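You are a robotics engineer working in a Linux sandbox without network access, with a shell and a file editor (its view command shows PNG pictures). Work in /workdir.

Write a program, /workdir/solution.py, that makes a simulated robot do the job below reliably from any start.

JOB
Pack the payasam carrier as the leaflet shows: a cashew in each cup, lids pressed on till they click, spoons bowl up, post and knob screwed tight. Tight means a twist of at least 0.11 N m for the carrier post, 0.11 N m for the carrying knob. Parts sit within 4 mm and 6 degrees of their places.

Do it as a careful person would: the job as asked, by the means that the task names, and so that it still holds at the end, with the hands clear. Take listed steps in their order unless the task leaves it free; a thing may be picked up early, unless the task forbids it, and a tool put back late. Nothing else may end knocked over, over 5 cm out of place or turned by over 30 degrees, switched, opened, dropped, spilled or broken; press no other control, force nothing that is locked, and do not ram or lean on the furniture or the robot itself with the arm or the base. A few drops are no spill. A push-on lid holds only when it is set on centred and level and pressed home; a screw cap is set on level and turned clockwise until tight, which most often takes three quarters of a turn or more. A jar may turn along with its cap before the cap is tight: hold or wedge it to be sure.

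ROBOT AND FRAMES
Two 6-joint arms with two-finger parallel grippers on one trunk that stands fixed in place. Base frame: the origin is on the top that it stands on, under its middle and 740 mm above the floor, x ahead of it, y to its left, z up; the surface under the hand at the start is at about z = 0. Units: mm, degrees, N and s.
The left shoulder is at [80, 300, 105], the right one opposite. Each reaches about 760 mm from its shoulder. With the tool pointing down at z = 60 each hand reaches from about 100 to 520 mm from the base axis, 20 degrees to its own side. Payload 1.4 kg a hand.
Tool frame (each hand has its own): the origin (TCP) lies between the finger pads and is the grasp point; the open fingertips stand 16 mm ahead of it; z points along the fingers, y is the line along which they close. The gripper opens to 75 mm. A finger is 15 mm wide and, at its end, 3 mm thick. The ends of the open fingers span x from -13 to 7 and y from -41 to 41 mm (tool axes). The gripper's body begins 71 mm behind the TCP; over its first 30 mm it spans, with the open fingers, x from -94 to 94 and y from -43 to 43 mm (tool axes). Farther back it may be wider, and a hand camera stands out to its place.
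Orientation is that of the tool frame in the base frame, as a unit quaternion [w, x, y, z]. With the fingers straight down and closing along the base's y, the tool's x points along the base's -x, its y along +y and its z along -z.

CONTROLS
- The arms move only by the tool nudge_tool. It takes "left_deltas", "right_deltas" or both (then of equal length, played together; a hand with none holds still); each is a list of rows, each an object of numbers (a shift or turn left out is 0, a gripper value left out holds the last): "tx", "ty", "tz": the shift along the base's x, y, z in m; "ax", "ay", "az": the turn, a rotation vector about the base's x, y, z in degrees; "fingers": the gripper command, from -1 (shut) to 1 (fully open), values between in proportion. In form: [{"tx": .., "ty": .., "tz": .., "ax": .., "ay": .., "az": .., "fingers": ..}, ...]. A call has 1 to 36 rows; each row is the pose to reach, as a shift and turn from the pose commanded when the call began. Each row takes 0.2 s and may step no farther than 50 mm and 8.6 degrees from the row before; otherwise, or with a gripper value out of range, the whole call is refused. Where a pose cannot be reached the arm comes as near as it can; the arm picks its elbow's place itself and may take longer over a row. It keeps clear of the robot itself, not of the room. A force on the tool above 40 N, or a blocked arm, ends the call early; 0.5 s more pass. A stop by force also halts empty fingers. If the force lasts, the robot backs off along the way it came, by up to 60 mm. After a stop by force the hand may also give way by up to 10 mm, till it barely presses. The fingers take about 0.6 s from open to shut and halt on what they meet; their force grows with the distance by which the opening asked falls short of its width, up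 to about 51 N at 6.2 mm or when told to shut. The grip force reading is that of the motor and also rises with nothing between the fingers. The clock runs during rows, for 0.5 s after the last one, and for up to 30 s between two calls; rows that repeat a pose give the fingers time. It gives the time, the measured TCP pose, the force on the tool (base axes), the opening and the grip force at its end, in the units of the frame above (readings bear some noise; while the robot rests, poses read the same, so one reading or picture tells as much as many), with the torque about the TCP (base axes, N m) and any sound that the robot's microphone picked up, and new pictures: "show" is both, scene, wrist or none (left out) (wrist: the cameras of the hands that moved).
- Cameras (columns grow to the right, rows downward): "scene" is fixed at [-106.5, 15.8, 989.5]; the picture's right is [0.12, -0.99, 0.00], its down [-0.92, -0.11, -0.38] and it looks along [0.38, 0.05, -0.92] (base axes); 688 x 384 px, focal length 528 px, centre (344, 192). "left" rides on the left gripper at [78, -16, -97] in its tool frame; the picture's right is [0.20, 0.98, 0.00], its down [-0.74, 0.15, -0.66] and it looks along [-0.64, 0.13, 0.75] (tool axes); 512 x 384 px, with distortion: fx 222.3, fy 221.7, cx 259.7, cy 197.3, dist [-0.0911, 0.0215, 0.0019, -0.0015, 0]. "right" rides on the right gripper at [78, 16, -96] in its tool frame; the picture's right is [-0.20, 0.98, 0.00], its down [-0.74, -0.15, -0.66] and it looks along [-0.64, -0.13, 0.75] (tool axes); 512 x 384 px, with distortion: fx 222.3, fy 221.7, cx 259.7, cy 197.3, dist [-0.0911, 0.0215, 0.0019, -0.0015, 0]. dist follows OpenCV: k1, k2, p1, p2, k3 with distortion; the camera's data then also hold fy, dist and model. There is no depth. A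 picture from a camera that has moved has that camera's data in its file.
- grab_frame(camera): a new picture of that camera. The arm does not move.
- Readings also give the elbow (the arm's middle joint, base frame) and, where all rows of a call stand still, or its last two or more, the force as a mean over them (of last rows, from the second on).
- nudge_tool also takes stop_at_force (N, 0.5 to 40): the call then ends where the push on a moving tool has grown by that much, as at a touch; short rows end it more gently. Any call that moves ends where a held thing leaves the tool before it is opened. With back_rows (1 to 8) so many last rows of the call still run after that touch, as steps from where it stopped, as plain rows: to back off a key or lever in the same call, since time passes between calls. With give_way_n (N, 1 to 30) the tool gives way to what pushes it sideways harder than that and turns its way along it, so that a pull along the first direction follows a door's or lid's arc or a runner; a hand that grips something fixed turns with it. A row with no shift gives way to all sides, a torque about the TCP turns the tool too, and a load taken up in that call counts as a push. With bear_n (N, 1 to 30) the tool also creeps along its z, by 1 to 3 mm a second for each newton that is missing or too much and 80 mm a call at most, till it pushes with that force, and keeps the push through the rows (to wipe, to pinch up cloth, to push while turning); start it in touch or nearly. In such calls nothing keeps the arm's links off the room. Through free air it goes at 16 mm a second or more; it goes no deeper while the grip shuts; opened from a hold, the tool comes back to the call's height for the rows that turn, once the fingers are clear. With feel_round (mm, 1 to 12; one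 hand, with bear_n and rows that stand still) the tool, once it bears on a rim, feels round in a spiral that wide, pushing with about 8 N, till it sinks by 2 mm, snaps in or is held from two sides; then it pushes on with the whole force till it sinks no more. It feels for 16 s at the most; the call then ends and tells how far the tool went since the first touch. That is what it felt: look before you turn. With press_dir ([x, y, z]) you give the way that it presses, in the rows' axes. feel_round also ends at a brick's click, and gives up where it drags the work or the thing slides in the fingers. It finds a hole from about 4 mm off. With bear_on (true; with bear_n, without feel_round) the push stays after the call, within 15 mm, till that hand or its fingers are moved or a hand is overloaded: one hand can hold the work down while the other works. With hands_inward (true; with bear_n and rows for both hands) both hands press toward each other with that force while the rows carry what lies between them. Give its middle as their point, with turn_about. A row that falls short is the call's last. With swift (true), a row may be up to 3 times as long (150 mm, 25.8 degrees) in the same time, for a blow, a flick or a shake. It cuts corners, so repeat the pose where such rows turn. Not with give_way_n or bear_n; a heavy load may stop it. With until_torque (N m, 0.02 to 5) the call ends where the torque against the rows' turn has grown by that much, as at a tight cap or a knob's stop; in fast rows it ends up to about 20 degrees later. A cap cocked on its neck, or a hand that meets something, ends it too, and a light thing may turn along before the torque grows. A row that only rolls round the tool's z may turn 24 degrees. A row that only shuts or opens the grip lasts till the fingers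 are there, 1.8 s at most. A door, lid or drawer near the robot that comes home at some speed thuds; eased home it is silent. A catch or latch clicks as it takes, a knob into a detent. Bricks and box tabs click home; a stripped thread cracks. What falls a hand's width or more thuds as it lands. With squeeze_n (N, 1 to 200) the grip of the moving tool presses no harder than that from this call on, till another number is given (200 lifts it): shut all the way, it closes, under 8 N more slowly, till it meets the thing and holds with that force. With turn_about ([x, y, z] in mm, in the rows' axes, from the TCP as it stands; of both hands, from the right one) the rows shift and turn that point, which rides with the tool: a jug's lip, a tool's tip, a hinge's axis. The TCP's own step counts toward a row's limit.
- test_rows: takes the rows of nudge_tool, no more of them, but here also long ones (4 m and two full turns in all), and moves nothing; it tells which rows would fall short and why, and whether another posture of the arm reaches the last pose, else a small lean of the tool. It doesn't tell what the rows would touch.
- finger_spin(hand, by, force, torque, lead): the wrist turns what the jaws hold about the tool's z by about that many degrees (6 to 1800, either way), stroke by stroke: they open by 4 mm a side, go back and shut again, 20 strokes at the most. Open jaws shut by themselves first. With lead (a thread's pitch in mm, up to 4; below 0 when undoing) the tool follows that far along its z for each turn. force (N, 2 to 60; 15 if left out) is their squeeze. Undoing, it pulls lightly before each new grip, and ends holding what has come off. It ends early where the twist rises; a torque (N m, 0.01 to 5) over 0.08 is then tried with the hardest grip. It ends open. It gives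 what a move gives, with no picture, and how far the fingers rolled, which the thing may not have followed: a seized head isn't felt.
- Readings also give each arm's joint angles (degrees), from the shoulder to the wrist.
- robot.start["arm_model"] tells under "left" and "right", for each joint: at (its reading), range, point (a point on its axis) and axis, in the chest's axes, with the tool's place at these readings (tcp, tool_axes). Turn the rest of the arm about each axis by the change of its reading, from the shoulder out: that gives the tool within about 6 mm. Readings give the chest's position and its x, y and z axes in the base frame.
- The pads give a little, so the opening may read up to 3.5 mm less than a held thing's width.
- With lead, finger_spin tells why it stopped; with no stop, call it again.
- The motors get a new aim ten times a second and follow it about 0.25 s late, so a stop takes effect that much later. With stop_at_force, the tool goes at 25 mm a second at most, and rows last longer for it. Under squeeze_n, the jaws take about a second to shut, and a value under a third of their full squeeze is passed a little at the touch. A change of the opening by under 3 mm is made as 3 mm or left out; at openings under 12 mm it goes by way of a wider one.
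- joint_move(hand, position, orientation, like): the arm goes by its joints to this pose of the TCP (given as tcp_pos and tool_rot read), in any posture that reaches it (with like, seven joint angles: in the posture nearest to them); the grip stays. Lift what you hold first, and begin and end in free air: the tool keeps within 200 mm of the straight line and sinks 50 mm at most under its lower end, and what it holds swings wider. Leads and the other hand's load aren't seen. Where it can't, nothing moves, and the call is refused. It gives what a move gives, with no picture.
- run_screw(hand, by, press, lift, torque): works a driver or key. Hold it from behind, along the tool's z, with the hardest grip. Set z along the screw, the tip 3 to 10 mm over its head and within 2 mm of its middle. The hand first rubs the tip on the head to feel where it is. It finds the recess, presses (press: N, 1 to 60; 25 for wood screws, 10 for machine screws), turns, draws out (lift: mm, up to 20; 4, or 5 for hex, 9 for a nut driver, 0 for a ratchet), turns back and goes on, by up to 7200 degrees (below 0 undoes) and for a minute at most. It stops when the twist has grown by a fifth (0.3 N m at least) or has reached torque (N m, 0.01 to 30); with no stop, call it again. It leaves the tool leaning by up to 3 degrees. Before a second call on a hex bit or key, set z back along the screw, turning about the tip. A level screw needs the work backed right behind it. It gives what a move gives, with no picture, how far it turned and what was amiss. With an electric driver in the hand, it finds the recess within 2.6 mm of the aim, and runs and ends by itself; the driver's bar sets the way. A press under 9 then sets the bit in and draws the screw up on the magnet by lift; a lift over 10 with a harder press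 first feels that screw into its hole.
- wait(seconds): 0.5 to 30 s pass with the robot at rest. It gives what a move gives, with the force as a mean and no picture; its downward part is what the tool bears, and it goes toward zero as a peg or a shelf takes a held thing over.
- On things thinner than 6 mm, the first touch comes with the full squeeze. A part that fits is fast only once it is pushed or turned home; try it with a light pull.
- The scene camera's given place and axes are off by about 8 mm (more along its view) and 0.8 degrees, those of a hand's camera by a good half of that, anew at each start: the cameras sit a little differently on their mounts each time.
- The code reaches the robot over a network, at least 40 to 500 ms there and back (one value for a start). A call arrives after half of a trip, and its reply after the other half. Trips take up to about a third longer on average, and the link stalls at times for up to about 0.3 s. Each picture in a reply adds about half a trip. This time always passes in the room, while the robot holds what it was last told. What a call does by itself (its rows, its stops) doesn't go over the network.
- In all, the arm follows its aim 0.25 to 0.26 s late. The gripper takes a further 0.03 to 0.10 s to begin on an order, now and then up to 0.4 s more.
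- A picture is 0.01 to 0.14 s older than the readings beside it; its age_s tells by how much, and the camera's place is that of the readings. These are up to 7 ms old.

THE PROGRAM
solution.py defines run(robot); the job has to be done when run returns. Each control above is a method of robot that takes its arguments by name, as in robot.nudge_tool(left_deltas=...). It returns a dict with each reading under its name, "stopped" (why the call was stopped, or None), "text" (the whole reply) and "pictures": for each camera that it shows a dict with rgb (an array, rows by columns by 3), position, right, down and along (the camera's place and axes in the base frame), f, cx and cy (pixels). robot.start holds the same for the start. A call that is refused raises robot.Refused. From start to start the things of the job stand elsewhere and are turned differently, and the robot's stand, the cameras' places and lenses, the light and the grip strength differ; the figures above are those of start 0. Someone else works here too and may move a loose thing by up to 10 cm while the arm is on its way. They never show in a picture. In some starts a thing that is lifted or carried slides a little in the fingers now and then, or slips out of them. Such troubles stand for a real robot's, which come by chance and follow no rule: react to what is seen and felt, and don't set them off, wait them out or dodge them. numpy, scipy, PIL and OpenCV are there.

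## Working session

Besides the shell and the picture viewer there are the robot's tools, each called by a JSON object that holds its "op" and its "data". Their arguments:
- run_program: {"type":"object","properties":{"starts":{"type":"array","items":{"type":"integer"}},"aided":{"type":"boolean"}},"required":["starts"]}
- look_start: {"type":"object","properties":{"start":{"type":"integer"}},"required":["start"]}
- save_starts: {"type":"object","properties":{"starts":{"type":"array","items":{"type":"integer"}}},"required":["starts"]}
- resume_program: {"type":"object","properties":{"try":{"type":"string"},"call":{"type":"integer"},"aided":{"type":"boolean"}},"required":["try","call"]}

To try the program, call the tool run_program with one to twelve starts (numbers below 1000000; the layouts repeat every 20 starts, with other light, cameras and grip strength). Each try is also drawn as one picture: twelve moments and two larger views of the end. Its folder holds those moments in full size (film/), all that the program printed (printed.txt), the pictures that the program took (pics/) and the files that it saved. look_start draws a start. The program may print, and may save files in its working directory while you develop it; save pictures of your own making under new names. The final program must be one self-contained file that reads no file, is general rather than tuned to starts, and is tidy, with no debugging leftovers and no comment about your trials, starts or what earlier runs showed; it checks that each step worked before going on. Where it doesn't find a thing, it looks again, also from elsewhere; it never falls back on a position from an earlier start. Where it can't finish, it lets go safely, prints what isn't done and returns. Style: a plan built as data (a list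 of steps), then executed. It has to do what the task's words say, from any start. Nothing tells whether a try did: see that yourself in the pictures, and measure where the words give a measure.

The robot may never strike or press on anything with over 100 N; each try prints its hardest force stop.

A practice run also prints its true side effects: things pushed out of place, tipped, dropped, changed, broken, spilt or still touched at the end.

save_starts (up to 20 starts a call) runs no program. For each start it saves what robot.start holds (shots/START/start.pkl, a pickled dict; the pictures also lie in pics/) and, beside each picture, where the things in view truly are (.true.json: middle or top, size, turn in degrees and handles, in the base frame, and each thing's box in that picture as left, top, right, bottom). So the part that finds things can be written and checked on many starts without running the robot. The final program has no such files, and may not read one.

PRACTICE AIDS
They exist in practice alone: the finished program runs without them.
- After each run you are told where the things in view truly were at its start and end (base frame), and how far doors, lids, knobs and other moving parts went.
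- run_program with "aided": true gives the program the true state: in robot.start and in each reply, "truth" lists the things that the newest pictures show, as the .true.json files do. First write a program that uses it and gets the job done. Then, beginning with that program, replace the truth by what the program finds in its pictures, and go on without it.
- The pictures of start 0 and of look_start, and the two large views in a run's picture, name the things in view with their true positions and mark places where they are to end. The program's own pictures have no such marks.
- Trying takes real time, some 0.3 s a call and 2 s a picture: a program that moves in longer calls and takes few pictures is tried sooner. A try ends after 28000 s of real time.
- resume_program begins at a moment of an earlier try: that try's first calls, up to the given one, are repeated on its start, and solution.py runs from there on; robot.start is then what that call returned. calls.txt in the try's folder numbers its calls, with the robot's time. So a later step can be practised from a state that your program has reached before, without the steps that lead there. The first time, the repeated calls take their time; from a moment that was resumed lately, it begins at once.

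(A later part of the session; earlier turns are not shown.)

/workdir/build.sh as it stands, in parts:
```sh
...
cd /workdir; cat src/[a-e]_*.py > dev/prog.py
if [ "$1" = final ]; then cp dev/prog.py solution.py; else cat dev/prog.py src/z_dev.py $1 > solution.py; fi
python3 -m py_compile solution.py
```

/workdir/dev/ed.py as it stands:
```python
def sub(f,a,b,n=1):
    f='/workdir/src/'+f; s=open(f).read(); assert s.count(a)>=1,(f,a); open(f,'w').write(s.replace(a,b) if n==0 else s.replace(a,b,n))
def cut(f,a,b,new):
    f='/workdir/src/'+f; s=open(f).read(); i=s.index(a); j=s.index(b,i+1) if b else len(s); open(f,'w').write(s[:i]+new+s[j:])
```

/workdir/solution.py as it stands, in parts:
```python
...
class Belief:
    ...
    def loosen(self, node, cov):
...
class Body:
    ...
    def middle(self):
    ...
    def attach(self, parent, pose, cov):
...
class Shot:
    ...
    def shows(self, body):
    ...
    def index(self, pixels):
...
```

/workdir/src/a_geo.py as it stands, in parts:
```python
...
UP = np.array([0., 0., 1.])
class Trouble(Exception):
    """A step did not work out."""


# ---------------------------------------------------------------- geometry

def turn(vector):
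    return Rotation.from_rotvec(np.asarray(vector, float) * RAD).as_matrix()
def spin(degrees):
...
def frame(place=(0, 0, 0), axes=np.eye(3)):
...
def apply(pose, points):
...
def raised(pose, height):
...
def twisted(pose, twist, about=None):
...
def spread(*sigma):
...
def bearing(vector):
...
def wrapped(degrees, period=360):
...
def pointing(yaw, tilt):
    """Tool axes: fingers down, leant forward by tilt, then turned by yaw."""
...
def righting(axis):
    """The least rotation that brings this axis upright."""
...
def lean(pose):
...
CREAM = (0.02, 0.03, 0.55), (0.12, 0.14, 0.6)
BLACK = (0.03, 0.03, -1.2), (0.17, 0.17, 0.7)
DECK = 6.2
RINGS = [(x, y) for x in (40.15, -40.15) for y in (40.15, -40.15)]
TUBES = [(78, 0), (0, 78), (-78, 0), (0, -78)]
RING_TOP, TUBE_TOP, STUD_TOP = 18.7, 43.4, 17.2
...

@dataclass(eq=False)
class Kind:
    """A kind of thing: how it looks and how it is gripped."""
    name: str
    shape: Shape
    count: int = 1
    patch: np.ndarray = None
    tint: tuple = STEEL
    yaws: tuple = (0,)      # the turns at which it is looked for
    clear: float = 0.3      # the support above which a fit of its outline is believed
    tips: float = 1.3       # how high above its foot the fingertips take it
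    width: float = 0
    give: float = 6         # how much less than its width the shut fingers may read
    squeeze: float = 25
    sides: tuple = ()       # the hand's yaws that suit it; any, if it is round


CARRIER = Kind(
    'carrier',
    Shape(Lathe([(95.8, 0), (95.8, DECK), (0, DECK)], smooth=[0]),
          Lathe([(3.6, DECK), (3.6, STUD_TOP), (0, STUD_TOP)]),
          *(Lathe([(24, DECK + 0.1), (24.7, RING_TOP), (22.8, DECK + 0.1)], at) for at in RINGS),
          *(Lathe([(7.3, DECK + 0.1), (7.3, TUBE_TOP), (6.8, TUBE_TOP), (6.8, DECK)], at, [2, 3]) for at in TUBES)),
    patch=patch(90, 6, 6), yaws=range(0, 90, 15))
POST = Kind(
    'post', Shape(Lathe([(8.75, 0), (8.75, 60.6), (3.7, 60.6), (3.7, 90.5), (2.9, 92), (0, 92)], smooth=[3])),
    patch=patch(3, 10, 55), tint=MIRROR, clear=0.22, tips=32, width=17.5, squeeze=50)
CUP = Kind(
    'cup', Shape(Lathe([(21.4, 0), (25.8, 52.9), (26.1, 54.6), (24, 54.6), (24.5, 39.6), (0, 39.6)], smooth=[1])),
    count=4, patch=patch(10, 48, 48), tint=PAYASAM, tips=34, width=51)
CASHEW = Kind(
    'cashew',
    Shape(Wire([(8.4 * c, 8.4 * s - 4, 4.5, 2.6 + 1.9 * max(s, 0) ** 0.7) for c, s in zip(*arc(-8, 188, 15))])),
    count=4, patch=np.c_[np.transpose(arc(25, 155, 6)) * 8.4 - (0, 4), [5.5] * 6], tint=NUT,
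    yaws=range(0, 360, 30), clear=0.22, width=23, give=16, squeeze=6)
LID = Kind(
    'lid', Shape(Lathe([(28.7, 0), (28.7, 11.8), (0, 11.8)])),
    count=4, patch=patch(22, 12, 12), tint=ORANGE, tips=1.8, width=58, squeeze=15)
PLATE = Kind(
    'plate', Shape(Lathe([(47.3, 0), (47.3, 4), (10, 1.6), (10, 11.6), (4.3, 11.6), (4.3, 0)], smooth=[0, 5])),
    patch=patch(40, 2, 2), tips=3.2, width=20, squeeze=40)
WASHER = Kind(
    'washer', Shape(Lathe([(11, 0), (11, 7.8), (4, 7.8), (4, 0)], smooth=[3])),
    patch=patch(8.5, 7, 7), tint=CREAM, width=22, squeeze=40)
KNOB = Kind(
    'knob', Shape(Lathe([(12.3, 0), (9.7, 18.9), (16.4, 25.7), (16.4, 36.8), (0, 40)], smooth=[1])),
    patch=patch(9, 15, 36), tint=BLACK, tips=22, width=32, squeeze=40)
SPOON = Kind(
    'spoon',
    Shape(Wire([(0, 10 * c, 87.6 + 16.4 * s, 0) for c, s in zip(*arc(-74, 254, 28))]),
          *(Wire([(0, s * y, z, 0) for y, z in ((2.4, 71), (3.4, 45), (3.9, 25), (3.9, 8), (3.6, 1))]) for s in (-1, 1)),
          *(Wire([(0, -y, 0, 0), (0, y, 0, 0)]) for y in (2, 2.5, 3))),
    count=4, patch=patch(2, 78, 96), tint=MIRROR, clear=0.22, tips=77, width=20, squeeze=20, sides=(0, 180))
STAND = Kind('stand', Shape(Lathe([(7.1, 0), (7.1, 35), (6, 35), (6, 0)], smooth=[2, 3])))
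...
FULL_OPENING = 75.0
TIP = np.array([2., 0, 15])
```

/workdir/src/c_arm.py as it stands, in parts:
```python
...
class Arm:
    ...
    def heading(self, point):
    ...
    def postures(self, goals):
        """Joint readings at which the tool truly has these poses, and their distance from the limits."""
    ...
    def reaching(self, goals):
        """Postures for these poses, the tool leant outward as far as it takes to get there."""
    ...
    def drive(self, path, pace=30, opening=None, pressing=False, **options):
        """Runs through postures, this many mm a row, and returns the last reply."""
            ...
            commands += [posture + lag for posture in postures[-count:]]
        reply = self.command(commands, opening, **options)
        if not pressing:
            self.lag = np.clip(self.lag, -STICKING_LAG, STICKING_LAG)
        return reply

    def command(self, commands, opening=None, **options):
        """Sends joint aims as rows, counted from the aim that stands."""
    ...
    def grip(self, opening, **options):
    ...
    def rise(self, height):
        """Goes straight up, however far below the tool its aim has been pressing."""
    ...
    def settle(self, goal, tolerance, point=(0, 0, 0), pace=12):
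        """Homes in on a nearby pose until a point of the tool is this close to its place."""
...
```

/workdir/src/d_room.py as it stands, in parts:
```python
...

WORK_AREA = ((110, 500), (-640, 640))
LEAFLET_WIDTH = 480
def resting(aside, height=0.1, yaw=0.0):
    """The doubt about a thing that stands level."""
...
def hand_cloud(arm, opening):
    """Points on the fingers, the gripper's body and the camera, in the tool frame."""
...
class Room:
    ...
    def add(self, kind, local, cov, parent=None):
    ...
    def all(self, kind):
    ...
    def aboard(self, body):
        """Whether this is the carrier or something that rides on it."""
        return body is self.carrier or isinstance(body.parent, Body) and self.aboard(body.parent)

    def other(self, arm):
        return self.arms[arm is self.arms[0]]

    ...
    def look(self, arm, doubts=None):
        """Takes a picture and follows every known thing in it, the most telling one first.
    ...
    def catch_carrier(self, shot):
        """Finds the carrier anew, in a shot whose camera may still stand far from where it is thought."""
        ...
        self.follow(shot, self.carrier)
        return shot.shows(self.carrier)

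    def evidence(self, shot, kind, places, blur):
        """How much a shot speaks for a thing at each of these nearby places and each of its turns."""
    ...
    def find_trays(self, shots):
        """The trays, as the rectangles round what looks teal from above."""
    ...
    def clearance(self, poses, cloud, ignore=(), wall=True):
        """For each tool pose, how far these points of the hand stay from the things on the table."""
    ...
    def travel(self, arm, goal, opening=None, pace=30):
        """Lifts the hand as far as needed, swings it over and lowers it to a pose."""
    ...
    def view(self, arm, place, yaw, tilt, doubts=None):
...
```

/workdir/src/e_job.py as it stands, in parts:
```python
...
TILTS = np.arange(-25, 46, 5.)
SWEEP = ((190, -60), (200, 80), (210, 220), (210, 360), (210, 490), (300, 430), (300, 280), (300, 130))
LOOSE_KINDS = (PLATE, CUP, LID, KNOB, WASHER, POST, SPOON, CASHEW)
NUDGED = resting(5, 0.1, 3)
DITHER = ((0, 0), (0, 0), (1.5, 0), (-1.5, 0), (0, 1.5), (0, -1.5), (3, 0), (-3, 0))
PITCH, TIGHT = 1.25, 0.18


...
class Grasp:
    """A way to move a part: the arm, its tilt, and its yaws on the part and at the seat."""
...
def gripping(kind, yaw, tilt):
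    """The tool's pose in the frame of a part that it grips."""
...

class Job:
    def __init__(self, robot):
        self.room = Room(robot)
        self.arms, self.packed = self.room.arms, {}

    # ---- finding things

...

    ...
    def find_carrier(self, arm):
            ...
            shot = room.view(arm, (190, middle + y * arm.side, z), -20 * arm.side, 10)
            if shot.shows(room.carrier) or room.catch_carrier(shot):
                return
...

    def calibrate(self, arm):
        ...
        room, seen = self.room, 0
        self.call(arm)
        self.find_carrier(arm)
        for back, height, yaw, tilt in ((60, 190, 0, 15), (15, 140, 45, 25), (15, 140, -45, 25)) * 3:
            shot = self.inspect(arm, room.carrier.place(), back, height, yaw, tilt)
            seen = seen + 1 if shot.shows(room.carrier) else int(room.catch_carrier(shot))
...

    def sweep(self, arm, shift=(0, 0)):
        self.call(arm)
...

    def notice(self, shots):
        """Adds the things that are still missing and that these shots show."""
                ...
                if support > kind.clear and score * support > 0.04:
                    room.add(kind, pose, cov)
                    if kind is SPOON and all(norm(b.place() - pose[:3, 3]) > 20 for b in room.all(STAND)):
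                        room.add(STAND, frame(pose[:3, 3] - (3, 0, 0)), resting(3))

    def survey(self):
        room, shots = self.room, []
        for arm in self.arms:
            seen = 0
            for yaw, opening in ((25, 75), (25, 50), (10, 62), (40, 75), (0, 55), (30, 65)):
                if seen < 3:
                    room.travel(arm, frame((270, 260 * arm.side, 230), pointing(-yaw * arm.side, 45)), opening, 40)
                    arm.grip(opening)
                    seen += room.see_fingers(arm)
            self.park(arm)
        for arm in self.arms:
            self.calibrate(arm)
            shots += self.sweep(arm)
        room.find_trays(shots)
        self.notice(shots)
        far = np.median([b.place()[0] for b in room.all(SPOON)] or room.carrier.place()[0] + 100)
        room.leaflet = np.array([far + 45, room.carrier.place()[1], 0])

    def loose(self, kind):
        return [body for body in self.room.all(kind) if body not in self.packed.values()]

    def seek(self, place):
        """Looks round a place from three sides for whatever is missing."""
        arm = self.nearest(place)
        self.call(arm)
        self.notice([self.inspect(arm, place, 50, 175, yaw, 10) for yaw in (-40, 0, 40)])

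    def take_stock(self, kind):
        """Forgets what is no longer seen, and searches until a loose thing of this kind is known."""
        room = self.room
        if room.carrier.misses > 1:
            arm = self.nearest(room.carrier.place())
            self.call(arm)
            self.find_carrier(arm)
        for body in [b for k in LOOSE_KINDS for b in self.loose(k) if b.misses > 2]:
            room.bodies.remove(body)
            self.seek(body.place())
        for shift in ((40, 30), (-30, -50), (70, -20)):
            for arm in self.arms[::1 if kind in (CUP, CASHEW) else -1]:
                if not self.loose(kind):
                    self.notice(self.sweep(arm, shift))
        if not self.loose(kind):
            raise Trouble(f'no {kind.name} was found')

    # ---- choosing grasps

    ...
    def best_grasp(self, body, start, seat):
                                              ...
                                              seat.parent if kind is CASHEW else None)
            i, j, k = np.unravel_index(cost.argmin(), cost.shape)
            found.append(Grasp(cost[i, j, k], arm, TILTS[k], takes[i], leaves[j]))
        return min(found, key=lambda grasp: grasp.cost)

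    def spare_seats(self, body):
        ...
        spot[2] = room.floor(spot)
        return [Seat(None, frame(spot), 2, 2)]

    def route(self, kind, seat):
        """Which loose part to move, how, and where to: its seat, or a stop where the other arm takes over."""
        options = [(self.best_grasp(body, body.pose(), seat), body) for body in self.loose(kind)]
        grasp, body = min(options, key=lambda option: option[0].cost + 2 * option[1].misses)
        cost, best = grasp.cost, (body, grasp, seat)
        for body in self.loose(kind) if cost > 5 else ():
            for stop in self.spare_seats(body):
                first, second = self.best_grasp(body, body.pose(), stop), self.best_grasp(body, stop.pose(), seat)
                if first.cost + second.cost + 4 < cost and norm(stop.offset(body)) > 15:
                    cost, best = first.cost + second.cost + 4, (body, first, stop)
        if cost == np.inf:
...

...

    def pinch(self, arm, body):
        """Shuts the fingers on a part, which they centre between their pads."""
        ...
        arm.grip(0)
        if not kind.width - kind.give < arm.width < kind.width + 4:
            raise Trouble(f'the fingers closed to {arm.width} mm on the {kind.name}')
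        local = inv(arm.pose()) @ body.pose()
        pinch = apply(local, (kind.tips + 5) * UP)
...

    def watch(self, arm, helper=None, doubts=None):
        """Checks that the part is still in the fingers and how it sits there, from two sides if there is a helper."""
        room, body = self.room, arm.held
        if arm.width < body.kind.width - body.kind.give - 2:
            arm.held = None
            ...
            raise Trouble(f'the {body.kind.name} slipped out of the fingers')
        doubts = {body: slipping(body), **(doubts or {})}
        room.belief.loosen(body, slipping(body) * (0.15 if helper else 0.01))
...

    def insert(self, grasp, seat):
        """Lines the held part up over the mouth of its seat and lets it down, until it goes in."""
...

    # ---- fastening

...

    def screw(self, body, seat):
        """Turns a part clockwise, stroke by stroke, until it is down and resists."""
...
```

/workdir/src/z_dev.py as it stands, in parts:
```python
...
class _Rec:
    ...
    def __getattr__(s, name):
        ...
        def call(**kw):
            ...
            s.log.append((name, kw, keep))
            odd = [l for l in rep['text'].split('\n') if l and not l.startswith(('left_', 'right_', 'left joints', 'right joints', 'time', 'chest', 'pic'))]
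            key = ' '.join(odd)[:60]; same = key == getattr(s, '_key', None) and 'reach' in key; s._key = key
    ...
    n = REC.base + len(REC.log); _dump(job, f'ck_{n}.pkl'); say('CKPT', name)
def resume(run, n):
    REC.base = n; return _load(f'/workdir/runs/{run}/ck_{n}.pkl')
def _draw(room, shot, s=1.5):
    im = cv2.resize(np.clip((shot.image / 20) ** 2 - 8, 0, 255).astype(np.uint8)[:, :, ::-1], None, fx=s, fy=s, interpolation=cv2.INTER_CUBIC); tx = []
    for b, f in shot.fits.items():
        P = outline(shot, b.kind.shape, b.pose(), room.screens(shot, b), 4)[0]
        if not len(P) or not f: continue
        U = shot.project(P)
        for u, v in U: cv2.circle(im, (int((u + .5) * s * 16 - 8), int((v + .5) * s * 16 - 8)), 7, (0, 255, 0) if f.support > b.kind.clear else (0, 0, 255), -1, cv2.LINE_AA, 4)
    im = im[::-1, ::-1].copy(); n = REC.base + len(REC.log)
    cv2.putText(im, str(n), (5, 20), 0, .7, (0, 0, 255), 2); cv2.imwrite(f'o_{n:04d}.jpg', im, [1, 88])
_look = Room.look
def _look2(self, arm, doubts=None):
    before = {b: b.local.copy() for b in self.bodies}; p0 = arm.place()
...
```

View /workdir/v/m.png

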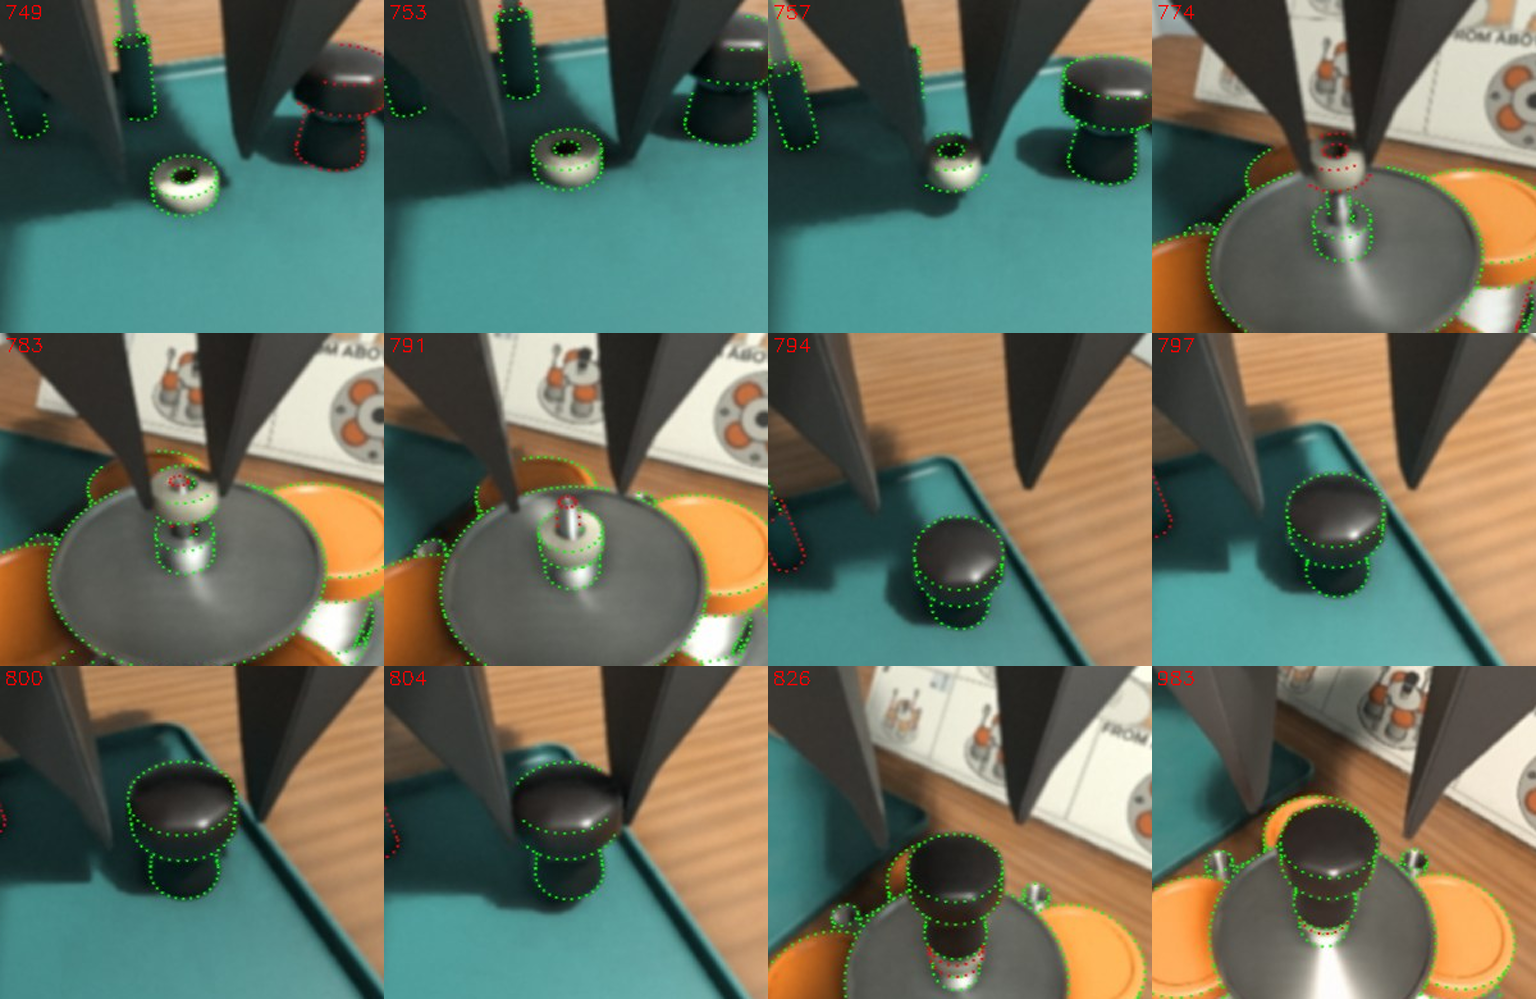

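```bash
cd /workdir && cp -r src src_bak1 && python3 - <<'E'
import sys; sys.path.insert(0,'dev')
from ed import *
sub('a_geo.py',"tint=CREAM, width=22, squeeze=40)","tint=CREAM, width=22, give=7, squeeze=7)")
sub('a_geo.py',"tint=BLACK, tips=22, width=32, squeeze=40)","tint=BLACK, clear=0.24, tips=22, width=35, squeeze=30)")
sub('c_arm.py',"""        reply = self.command(commands, opening, **options)
""","""        reply = self.command(commands, opening, **options)
        if reply['stopped'] and not options:
            raise Trouble(f'the {self.name} arm was stopped: {reply["stopped"]}')
""")
sub('d_room.py',"WORK_AREA = ((110, 500), (-640, 640))","WORK_AREA = ((90, 530), (-640, 640))")
sub('d_room.py',"""    def other(self, arm):""","""    def sees_carrier(self, shot):
        \"\"\"Whether a shot shows the carrier, with all that rides on it, where it is thought to be.\"\"\"
        fits = [fit for body, fit in shot.fits.items() if fit and self.aboard(body)]
        return sum(fit.support * fit.length for fit in fits) > 0.27 * max(sum(fit.length for fit in fits), 150)

    def other(self, arm):""")
sub('d_room.py',"""        return shot.shows(self.carrier)

    def evidence""","""        return shot.shows(self.carrier)

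    def evidence""")

sub('e_job.py',"""LOOSE_KINDS =""","""SWEEP_VARIANTS = ((0, 0, 10), (25, 50, -25), (-20, -60, 10), (30, -20, -5))
LOOSE_KINDS =""")
cut('e_job.py',"@dataclass\nclass Seat","@dataclass\nclass Grasp",'''@dataclass
class Seat:
    """Where a part is set: its pose on a parent, and how far above that its foot meets the mouth."""
    parent: Body
    local: np.ndarray
    depth: float = 0
    play: float = 2

    def pose(self):
        return self.parent.pose() @ self.local if self.parent else self.local

    def offset(self, body):
        return apply(inv(self.pose()), body.place())

    def holds(self, body, sunk=0.):
        """Whether a part sits here, this far below where it was set."""
        offset = apply(inv(self.pose()), body.middle()) - body.kind.shape.middle + sunk * UP
        if body.kind is CASHEW:
            return norm(offset[:2]) < 16 and abs(offset[2]) < 9
        return norm(offset[:2]) < 3.8 and abs(offset[2]) < 3 and lean(inv(self.pose()) @ body.pose()) < 5.5


''')
cut('e_job.py',"        self.arms, self.packed = self.room.arms, {}","    # ---- finding things","""        self.arms, self.packed, self.done = self.room.arms, {}, []
        self.mishaps, self.random = 0, np.random.default_rng(0)

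""")
sub('e_job.py',"            if shot.shows(room.carrier) or room.catch_carrier(shot):","            if room.sees_carrier(shot) or room.catch_carrier(shot):")
cut('e_job.py',"    def sweep(self","    def notice",'''    def sweep(self, arm, ahead, aside, tilt):
        """Pictures of this arm's half of the table."""
        self.call(arm)
        return [self.room.view(arm, (x + ahead, (y + aside) * arm.side, 175), -25 * arm.side * (y < 100), tilt)
                for x, y in SWEEP]

''')
cut('e_job.py',"""        for arm in self.arms:
            self.calibrate(arm)""","    # ---- choosing grasps",'''        for arm in self.arms:
            self.calibrate(arm)
            shots += self.sweep(arm, *SWEEP_VARIANTS[0])
        room.find_trays(shots)
        self.notice(shots)
        self.hunt(lambda: [k for k in LOOSE_KINDS if k is not CASHEW and len(room.all(k)) < k.count], 2)
        far = np.median([b.place()[0] for b in room.all(SPOON)] or room.carrier.place()[0] + 100)
        room.leaflet = np.array([far + 45, room.carrier.place()[1], 0])

    def hunt(self, wanted, rounds):
        """Sweeps the table from other viewpoints for as long as some kinds are wanted."""
        for variant in (SWEEP_VARIANTS[1:] + SWEEP_VARIANTS[:1])[:rounds]:
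            for arm in self.arms[::1 if {CUP, CASHEW} & set(wanted()) else -1]:
                if wanted():
                    self.notice(self.sweep(arm, *variant))

    def loose(self, kind):
        return [body for body in self.room.all(kind) if body not in self.packed.values()]

    def seek(self, place):
        """Looks round a place from three sides for whatever is missing."""
        arm = self.nearest(place)
        self.call(arm)
        far = norm((place - arm.chain.points[0])[:2]) > 230
        self.notice([self.inspect(arm, place, 50 if far else -50, 175, yaw, 10 if far else -20) for yaw in (-40, 0, 40)])

    def take_stock(self, kind):
        """Forgets what is no longer seen, and searches until a loose thing of this kind is known."""
        room = self.room
        if room.carrier.misses > 1:
            arm = self.nearest(room.carrier.place())
            self.call(arm)
            self.find_carrier(arm)
        for body in [b for k in LOOSE_KINDS for b in self.loose(k) if b.misses > 2]:
            say('LOST', body.kind.name, body.place().round())
            room.bodies.remove(body)
            self.seek(body.place())
        self.hunt(lambda: [] if self.loose(kind) else [kind], 4)
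        if not self.loose(kind):
            raise Trouble(f'no {kind.name} was found')

''')
sub('e_job.py',"""                    room.add(kind, pose, cov)
""","""                    room.add(kind, pose, cov)
                    say('NOTICED', kind.name, pose[:3, 3].round(), round(score, 2), round(support, 2))
""")
sub('e_job.py',"""            i, j, k = np.unravel_index(cost.argmin(), cost.shape)
""","""            cost += self.mishaps * self.random.random((len(takes), 1, 1))
            i, j, k = np.unravel_index(cost.argmin(), cost.shape)
""")
sub('e_job.py',"""        options = [(self.best_grasp(body, body.pose(), seat), body) for body in self.loose(kind)]
""","""        bodies = self.loose(kind)
        bodies = [body for body in bodies if self.room.aboard(body)] or bodies
        options = [(self.best_grasp(body, body.pose(), seat), body) for body in bodies]
""")
sub('e_job.py',"for body in self.loose(kind) if cost > 5 else ():","for body in bodies if cost > 7 else ():")
sub('e_job.py',"if first.cost + second.cost + 4 < cost and norm(stop.offset(body)) > 15:","if first.cost + second.cost + 5 < cost and norm(stop.offset(body)) > 15:")
sub('e_job.py',"cost, best = first.cost + second.cost + 4, (body, first, stop)","cost, best = first.cost + second.cost + 5, (body, first, stop)")
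sub('e_job.py',"        return [Seat(None, frame(spot), 2, 2)]","        return [Seat(None, frame(spot))]")
sub('e_job.py',"""        if not kind.width - kind.give < arm.width < kind.width + 4:
            raise""","""        if not kind.width - kind.give < arm.width < kind.width + 4:
            self.room.belief.loosen(body, NUDGED)
            raise""")
cut('e_job.py',"""        if arm.width < body.kind.width - body.kind.give - 2:""","        doubts = {body: slipping","""        if not self.holding(arm):
            raise Trouble(f'the {body.kind.name} slipped out of the fingers')
""")
sub('e_job.py',"""    def watch(self""","""    def holding(self, arm):
        return arm.held and arm.width > arm.held.kind.width - arm.held.kind.give - 2

    def watch(self""")
cut('e_job.py',"    def insert(self","    # ---- fastening",'''    def hover(self, grasp, seat):
        """Carries the held part to above its seat, and makes sure that the carrier is still there."""
        room, arm = self.room, grasp.arm
        for _ in range(3):
            height = max(seat.depth + 18, TUBE_TOP + 12 - seat.pose()[2, 3])
            room.travel(arm, self.carrying(grasp, seat, height), pace=25)
            if room.sees_carrier(self.watch(arm, doubts={room.carrier: NUDGED})) or not room.aboard(seat.parent):
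                return
            say('  CARRIER?')
            self.find_carrier(arm)
        raise Trouble('the carrier cannot be made out')

    def insert(self, grasp, seat):
        """Lines the held part up over the mouth of its seat and lets it down, until it goes in."""
        arm, mouth = grasp.arm, seat.depth
        body = arm.held
        self.hover(grasp, seat)
        helper = self.bring_helper(grasp, seat) if seat.play < 2 else None
        say('  helper', bool(helper))
        self.watch(arm, helper)
        for aside in DITHER:
            arm.drive(arm.reaching(self.carrying(grasp, seat, mouth + 8, aside)), 8)
            arm.settle(self.carrying(grasp, seat, mouth + 4, aside), 1.8, body.local[:3, 3])
            self.watch(arm, helper)
            arm.settle(self.carrying(grasp, seat, mouth + 3, aside), seat.play, body.local[:3, 3])
            probe = max(mouth - 8, -3) if body.kind is not CASHEW else 0
            self.lower(grasp, seat, probe, aside)
            say('  first', seat.offset(body).round(1), round(lean(body.pose()), 1), arm.force)
            if mouth and seat.offset(body)[2] > max(mouth - 3, 3) and body.kind is not SPOON:
                self.stir(grasp, seat, probe)
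                say('  stirred', seat.offset(body).round(1), round(lean(body.pose()), 1), arm.force)
            self.watch(arm, helper)
            say('  seen', seat.offset(body).round(1), round(lean(body.pose()), 1))
            for push in (3, 6):
                if 1.2 < seat.offset(body)[2] < (mouth - 2.5 if mouth else 20):
                    self.lower(grasp, seat, -push, pace=4)
                    self.watch(arm, helper)
                    say('  second', seat.offset(body).round(1), round(lean(body.pose()), 1), arm.force)
            if seat.holds(body):
                return
        raise Trouble(f'the {body.kind.name} does not go in')

    def let_go(self, arm, seat):
        body, arm.held = arm.held, None
        arm.drive(arm.joints)
        pose = body.pose()
        arm.grip(min(body.kind.width + (16 if body.kind is SPOON else 10), FULL_OPENING))
        place = apply(seat.pose(), seat.offset(body) / 2)
        body.attach(seat.parent, frame(place, righting(pose[:3, 2]) @ pose[:3, :3]), settling(body) / 9)
        return self.withdraw(arm, body)

    def withdraw(self, arm, body):
        arm.rise(body.kind.shape.height - body.kind.tips + 15)
        return self.room.look(arm, {body: settling(body)})

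    def confirm(self, arm, shot, body, seat, sunk=0.):
        """Raises unless a part is seen to sit in its seat; in doubt it is looked at from other sides."""
        for yaw in (30, -30, 0, None):
            say('  placed', seat.offset(body).round(1), round(lean(body.pose()), 1), shot.fits.get(body) and round(shot.fits[body].support, 2))
            if shot.shows(body) and seat.holds(body, sunk):
                return
            if yaw is not None:
                self.call(arm)
                shot = self.inspect(arm, body.place(), 25, max(150, body.middle()[2] + 70), yaw, 5, {body: settling(body)})
        if body.kind is not CASHEW:
            raise Trouble(f'the {body.kind.name} does not sit right')

    def home(self, body):
        """The seat that a loose part can be put back on."""
        if self.room.aboard(body):
            return None
        pose = frame(body.place(), spin(bearing(body.pose()[:3, 0])))
        stands = [stand for stand in self.room.all(STAND) if norm(stand.place() - body.place()) < 15]
        if body.kind is SPOON and stands:
            return Seat(stands[0], frame(axes=pose[:3, :3]), STAND.shape.height, 0.8)
        return Seat(None, pose)

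    def set_aside(self, grasp, home):
        """Frees the hand of a part that could not be placed."""
        arm, body = grasp.arm, grasp.arm.held
        self.call(arm)
        seat = home or self.spare_seats(body)[0]
        yaw = grasp.take if home or body.kind is SPOON else arm.heading(seat.pose()[:3, 3])
        self.insert(Grasp(0, arm, grasp.tilt, yaw, yaw), seat)
        self.let_go(arm, seat)

    def move(self, kind, seat):
        """Brings a loose part to a seat, handing it over on the way if that is easier."""
        for _ in range(3):
            self.take_stock(kind)
            body, grasp, stop = self.route(kind, seat)
            say('ROUTE', kind.name, body.place().round(), stop.pose()[:3, 3].round(), round(grasp.cost, 1), grasp.arm.name, grasp.tilt, grasp.take, grasp.leave, 'direct' if stop is seat else 'relay')
            self.undo = grasp, self.home(body)
            self.take(body, grasp)
            say('  width', grasp.arm.width)
            self.insert(grasp, stop)
            shot = self.let_go(grasp.arm, stop)
            if stop is seat:
                self.confirm(grasp.arm, shot, body, seat)
                return body
        raise Trouble(f'the {kind.name} did not get to its seat')

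    def recover(self):
        """After a mishap, sets down what is still held and gets both hands free."""
        for arm in self.arms:
            body = arm.held
            if body:
                arm.grip(0)
            if self.holding(arm):
                self.set_aside(*self.undo)
                continue
            if body:
                arm.held = None
                body.attach(None, frame(body.place() * [1, 1, 0]), NUDGED)
                body.misses = 3
            arm.grip(min(arm.width + 12, FULL_OPENING))
            arm.rise(np.clip(150 - arm.place()[2], 0, 45))

''')
sub('e_job.py',"""class Job:""",'''def settling(body):
    """The doubt about a part that was let go and may have dropped or tipped a little."""
    if body.kind is CASHEW:
        return spread(4, 4, 2, 4, 4, 15)
    return spread(2, 2, 2.5, 4, 4, 4)


class Job:''')
sub('e_job.py',"self.mishaps, self.random = 0, np.random.default_rng(0)","self.mishaps, self.random, self.undo = 0, np.random.default_rng(0), None")
sub('e_job.py',"""        self.call(arm)
        room.travel(arm, aim(above + 25), max(opening, 45))""","""        self.call(arm)
        for each in self.arms:
            each.clicked = False
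        room.travel(arm, aim(above + 25), max(opening, 45))""")
cut('e_job.py',"    def screw(self",None,'''    def stroke(self, arm, body, yaws, around):
        """Grips a part and turns it through these yaws; returns how far it got and whether it resisted."""
        room, kind = self.room, body.kind
        arm.drive(arm.reaching(around(np.linspace(self.yaw(arm, yaws), yaws[0], len(yaws)))), 12)
        room.look(arm)
        arm.settle(around(yaws[0]), 1.6, TIP)
        self.shut(arm, body)
        turns = (yaws[1:] - yaws[0])[:, None] * [0, 0, PITCH / 360, 0, 0, 1]
        path = arm.reaching(np.array([twisted(arm.pose(), twist, body.place()) for twist in turns]))
        limit = dict(bear_n=6, press_dir=[0, 0, -1], until_torque=TIGHT) if yaws[1] < yaws[0] else {}
        resisted = 'torque' in (arm.drive(path, **limit)['stopped'] or '')
        turned = yaws[0] - self.yaw(arm, yaws)
        arm.grip(kind.width + 14)
        body.local[2, 3] -= turned / 360 * PITCH
        room.belief.loosen(body, spread(0.1, 0.1, 0.4, 0.1, 0.1, 0))
        room.belief.loosen(room.carrier, resting(0.6, 0, 0.5))
        room.look(arm, {room.carrier: resting(3, 0.1, 15)})
        return turned, resisted

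    def yaw(self, arm, near):
        return wrapped(bearing(arm.pose()[:3, 1]) - 90 - np.mean(near)) + np.mean(near)

    def screw(self, body, seat, sink):
        """Turns a part clockwise, stroke by stroke, until it is down and resists."""
        room, kind = self.room, body.kind
        arm, tilt, yaws = self.best_swing(body)
        say('SWING', arm.name, tilt, round(yaws[0]), round(yaws[-1]))

        def around(yaw):
            return frame(body.place()) @ gripping(kind, yaw, tilt + 0 * yaw)

        self.call(arm)
        room.travel(arm, raised(around(yaws[0]), kind.shape.height - kind.tips + 15), kind.width + 16)
        if not room.sees_carrier(room.look(arm, {room.carrier: NUDGED})):
            room.carrier.misses += 2
            raise Trouble('the carrier is not where it was')
        arm.drive(arm.reaching(raised(around(yaws[0]), np.array([20, 10, 2]))), 8)
        total, stops = 0, 0
        while stops < 2 and total < sink / PITCH * 360 + 900:
            turned, resisted = self.stroke(arm, body, yaws, around)
            total, stops = total + max(turned, 20), stops + 1 if resisted else 0
            say('  stroke', round(turned), resisted, seat.offset(body).round(2), round(lean(body.pose()), 1), arm.torque, room.carrier.place().round(1), round(bearing(room.carrier.pose()[:3, 0]), 1))
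        if seat.offset(body)[2] > 2.5 - sink:
            for _ in range(int(min(total, 900) / np.ptp(yaws)) + 1):
                self.stroke(arm, body, yaws[::-1], around)
            self.withdraw(arm, body)
            raise Misfit(f'the {kind.name} does not run down its thread')
        self.confirm(arm, self.withdraw(arm, body), body, seat, sink)

    def press(self, body, seat, sink):
        """Presses a lid home with the shut fingertips, harder and harder until it clicks."""
        room, arm = self.room, self.nearest(body.place())
        top = apply(body.pose(), (0, 0, body.kind.shape.height))
        axes = np.array([pointing(arm.heading(top) + yaw, tilt)
                         for tilt in TILTS[TILTS >= 0] for yaw in (0, 20, -20, 40, -40)])
        poses = frame(top - axes @ TIP, axes)
        clear = room.clearance(poses, hand_cloud(arm, 0), [body, seat.parent])
        pose = poses[np.argmax((arm.postures(raised(poses, 15))[1] > 6) & (clear > 8))]

        def aim(height):
            return frame(apply(body.pose(), (body.kind.shape.height + height) * UP) - top) @ pose

        self.call(arm)
        room.travel(arm, aim(25), 30)
        if not room.sees_carrier(room.look(arm, {room.carrier: NUDGED})):
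            room.carrier.misses += 2
            raise Trouble('the carrier is not where it was')
        arm.drive(arm.reaching(aim(6)), 8, 0)
        arm.grip(0, squeeze_n=25)
        arm.settle(aim(3), 1.2, TIP)
        for force in (12, 18, 24, 30, 30):
            arm.command([arm.joints + arm.lag] * 12, bear_n=force, press_dir=[0, 0, -1])
            say('  press', force, (apply(arm.pose(), TIP) - top).round(1), arm.force)
            if any(each.clicked for each in self.arms):
                break
        arm.rise(25)
        arm.grip(FULL_OPENING)
        if not any(each.clicked for each in self.arms):
            room.look(arm, {body: settling(body)})
            raise Misfit('the lid does not click')
        body.attach(seat.parent, raised(seat.pose(), -sink), spread(*[0.3] * 6))

    # ---- steps

    def seat(self, step):
        parent = self.packed[step.on] if step.on else self.room.carrier
        return Seat(parent, frame(step.at), step.depth, step.play)

    def do(self, step):
        seat = self.seat(step)
        if step not in self.packed:
            self.packed[step] = self.move(step.kind, seat)
        if step.fasten:
            self.keep_carrier()
            step.fasten(self, self.packed[step], seat, step.sink)
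        self.done.append(step)

    def attempt(self, step):
        """Does a step, beginning it anew after each mishap; returns whether it got done."""
        for self.mishaps in range(ATTEMPTS):
            try:
                if self.mishaps:
                    self.recover()
                self.do(step)
                return True
            except (Trouble, self.room.robot.Refused) as trouble:
                say('TROUBLE', trouble)
                print(f'{step.text}: {trouble}')
                if isinstance(trouble, Misfit):
                    self.packed.pop(step, None)
        return False

    def leave(self):
        """Lets go safely and takes both hands away."""
        for tidy in (self.recover, self.recover, *(lambda arm=arm: self.park(arm) for arm in self.arms)):
            try:
                tidy()
            except (Trouble, self.room.robot.Refused) as trouble:
                print(trouble)


@dataclass(frozen=True)
class Step:
    """One part to pack: where it is set, on the carrier or on an earlier step's part, and what then fastens it."""
    text: str
    kind: Kind
    at: tuple
    depth: float
    play: float = 0.6
    on: 'Step' = None
    fasten: object = None
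    sink: float = 0


THE_POST = Step('post screwed on the stud', POST, (0, 0, DECK + 5.4), 5.6, fasten=Job.screw, sink=4.8)
THE_CUPS = [Step(f'cup {n} in its ring', CUP, (*ring, DECK + 1), RING_TOP - DECK - 1, 1.0)
            for n, ring in enumerate(RINGS, 1)]
PLAN = [
    THE_POST,
    *THE_CUPS,
    *(Step(f'cashew in cup {n}', CASHEW, (0, 0, 44), 0, 2.5, cup) for n, cup in enumerate(THE_CUPS, 1)),
    *(Step(f'lid pressed on cup {n}', LID, (0, 0, 46.8), 7.8, 0.7, cup, Job.press, 1.2)
      for n, cup in enumerate(THE_CUPS, 1)),
    Step('keeper plate on the post', PLATE, (0, 0, 60.2), 31.8, on=THE_POST),
    Step('washer on the post', WASHER, (0, 0, 71.8), 20.2, on=THE_POST),
    Step('knob screwed on the post', KNOB, (0, 0, 86.8), 5.4, on=THE_POST, fasten=Job.screw, sink=6.6),
    *(Step(f'spoon in tube {n}', SPOON, (*tube, DECK + 0.5), TUBE_TOP - DECK, 0.8) for n, tube in enumerate(TUBES, 1)),
]


def run(robot):
    job = Job(robot)
    try:
        job.survey()
        for step in PLAN:
            if not job.attempt(step):
                break
    except (Trouble, robot.Refused) as trouble:
        print(trouble)
    job.leave()
    missing = [step.text for step in PLAN if step not in job.done]
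    print('Not done: ' + '; '.join(missing) if missing else 'The carrier is packed.')
''')
cut('e_job.py',"""        if room.carrier.misses > 1:
            arm""","        for body in [b for k","        self.keep_carrier()\n")
sub('e_job.py',"    def take_stock(self",'''    def keep_carrier(self):
        """Finds the carrier again if it is no longer seen where it was."""
        if self.room.carrier.misses > 1:
            arm = self.nearest(self.room.carrier.place())
            self.call(arm)
            self.find_carrier(arm)

    def take_stock(self''')
cut('e_job.py',"    def pinch(self","        local = inv(arm.pose()) @ body.pose()",'''    def shut(self, arm, body):
        kind = body.kind
        arm.grip(0, squeeze_n=kind.squeeze)
        arm.grip(0)
        if not kind.width - kind.give < arm.width < kind.width + 4:
            self.room.belief.loosen(body, resting(2, 0.1, 5))
            raise Trouble(f'the fingers closed to {arm.width} mm on the {kind.name}')

    def pinch(self, arm, body):
        """Shuts the fingers on a part, which they centre between their pads."""
        kind = body.kind
        self.shut(arm, body)
''')
sub('e_job.py',"PITCH, TIGHT = 1.25, 0.18","PITCH, TIGHT = 1.25, 0.18\nATTEMPTS = 7")
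sub('a_geo.py','''    """A step did not work out."""
''','''    """A step did not work out."""


class Misfit(Trouble):
    """A part that was set on would not fasten, and has to be set on anew."""
''')
sub('e_job.py',"        self.call(arm)\n        room.travel(arm, aim(25), 30)","        self.call(arm)\n        room.travel(arm, aim(25), 30)")
sub('d_room.py',"return body is self.carrier or isinstance(body.parent, Body) and self.aboard(body.parent)","return isinstance(body, Body) and (body is self.carrier or self.aboard(body.parent))")
sub('z_dev.py',"""def resume(run, n):
    REC.base = n; return _load(f'/workdir/runs/{run}/ck_{n}.pkl')""","""def resume(run, n):
    REC.base = n; job = _load(f'/workdir/runs/{run}/ck_{n}.pkl')
    for k, v in dict(done=list(job.packed), mishaps=0, random=np.random.default_rng(0), undo=None).items(): job.__dict__.setdefault(k, v)
    return job
def finish(job):
    for step in PLAN:
        if step not in job.done and not job.attempt(step): break
    job.leave(); print('done', len(job.done))
_attempt = Job.attempt
def _attempt2(self, step):
    if not self.done and not self.packed: ckpt(self, 'survey')
    say('STEP', PLAN.index(step), step.text); r = _attempt(self, step); ckpt(self, f'after {PLAN.index(step)} {r}'); return r
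Job.attempt = _attempt2""")
sub('z_dev.py',"""'time', 'chest', 'pic'))]""","""'time', 'chest', 'pic', 'truth'))]""")
E
cat > dev/x4.py <<'E'
def experiment(robot):
    finish(resume('019_start12', 983))
E
./build.sh dev/x4.py; python3 -m pyflakes solution.py 2>&1 | head
```

```text
python3.13: No module named pyflakes
```

{"op": "resume_program", "data": {"try": "019_start12", "call": 983, "aided": true}}

```text
start 12: the program ran to its end; ended at 2191 s after 487 calls; force stops 0; side effects: none; picture: runs/021_start12/film.png
truly, at the start (base frame, mm): carrier base middle [315.0, 20.0, 22.0], turned -90.0 degrees; payasam cup middle [287.0, 192.0, 32.0], turned 122.0 degrees; payasam spoon middle [414.0, -140.0, 56.0], turned -90.0 degrees; payasam cup middle [265.0, 280.0, 32.0], turned 90.0 degrees; fried cashew middle [223.0, 341.0, 9.0], turned 4.0 degrees; payasam spoon middle [414.0, -190.0, 56.0], turned -90.0 degrees; payasam cup middle [375.0, 190.0, 32.0], turned 90.0 degrees; fried cashew middle [320.0, 304.0, 9.0], turned 25.0 degrees; payasam spoon middle [414.0, -240.0, 56.0], turned -90.0 degrees; payasam cup middle [375.0, 280.0, 32.0], turned 90.0 degrees; fried cashew middle [428.0, 318.0, 9.0], turned 134.0 degrees; payasam spoon middle [414.0, -290.0, 56.0], turned -90.0 degrees; keeper plate middle [265.0, -333.0, 10.0], turned 90.0 degrees; thick washer middle [350.0, -298.0, 8.0], turned 90.0 degrees; cup lid middle [253.0, -145.0, 10.0], turned 90.0 degrees; cup lid middle [253.0, -230.0, 10.0], turned 90.0 degrees
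truly, at the end (base frame, mm): carrier base middle [315.0, 20.0, 22.0], turned -90.0 degrees; payasam cup middle [274.0, -21.0, 35.0], turned 71.0 degrees; payasam spoon middle [232.0, 50.0, 11.0], turned 57.0 degrees; payasam cup middle [274.0, 60.0, 35.0], turned 50.0 degrees; payasam spoon middle [238.0, 19.0, 59.0], turned -95.0 degrees; payasam cup middle [355.0, 60.0, 35.0], turned 100.0 degrees; payasam spoon middle [320.0, 98.0, 58.0], turned -89.0 degrees; payasam cup middle [354.0, -20.0, 35.0], turned 39.0 degrees; payasam spoon middle [395.0, 19.0, 59.0], turned -94.0 degrees; keeper plate middle [316.0, 20.0, 74.0], turned 151.0 degrees; thick washer middle [315.0, 19.0, 84.0], turned 130.0 degrees; cup lid middle [274.0, -21.0, 60.0], turned 59.0 degrees; cup lid middle [355.0, 60.0, 60.0], turned 119.0 degrees; cup lid middle [274.0, 60.0, 60.0], turned 80.0 degrees; cup lid middle [354.0, -20.0, 60.0], turned 131.0 degrees; carrying knob middle [315.0, 20.0, 108.0], turned 137.0 degrees
spoon in tube 3: the spoon does not sit right
spoon in tube 3: the spoon is not where it was
spoon in tube 3: the spoon is not where it was
spoon in tube 3: the spoon does not go in
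spoon in tube 3: the spoon does not sit right
spoon in tube 4: the spoon is not where it was
spoon in tube 4: the spoon is not where it was
spoon in tube 4: the spoon is not where it was
spoon in tube 4: the spoon is not where it was
spoon in tube 4: the spoon is not where it was
spoon in tube 4: the spoon is not where it was
spoon in tube 4: the spoon is not where it was
done 19
real 884 cpu 46
```

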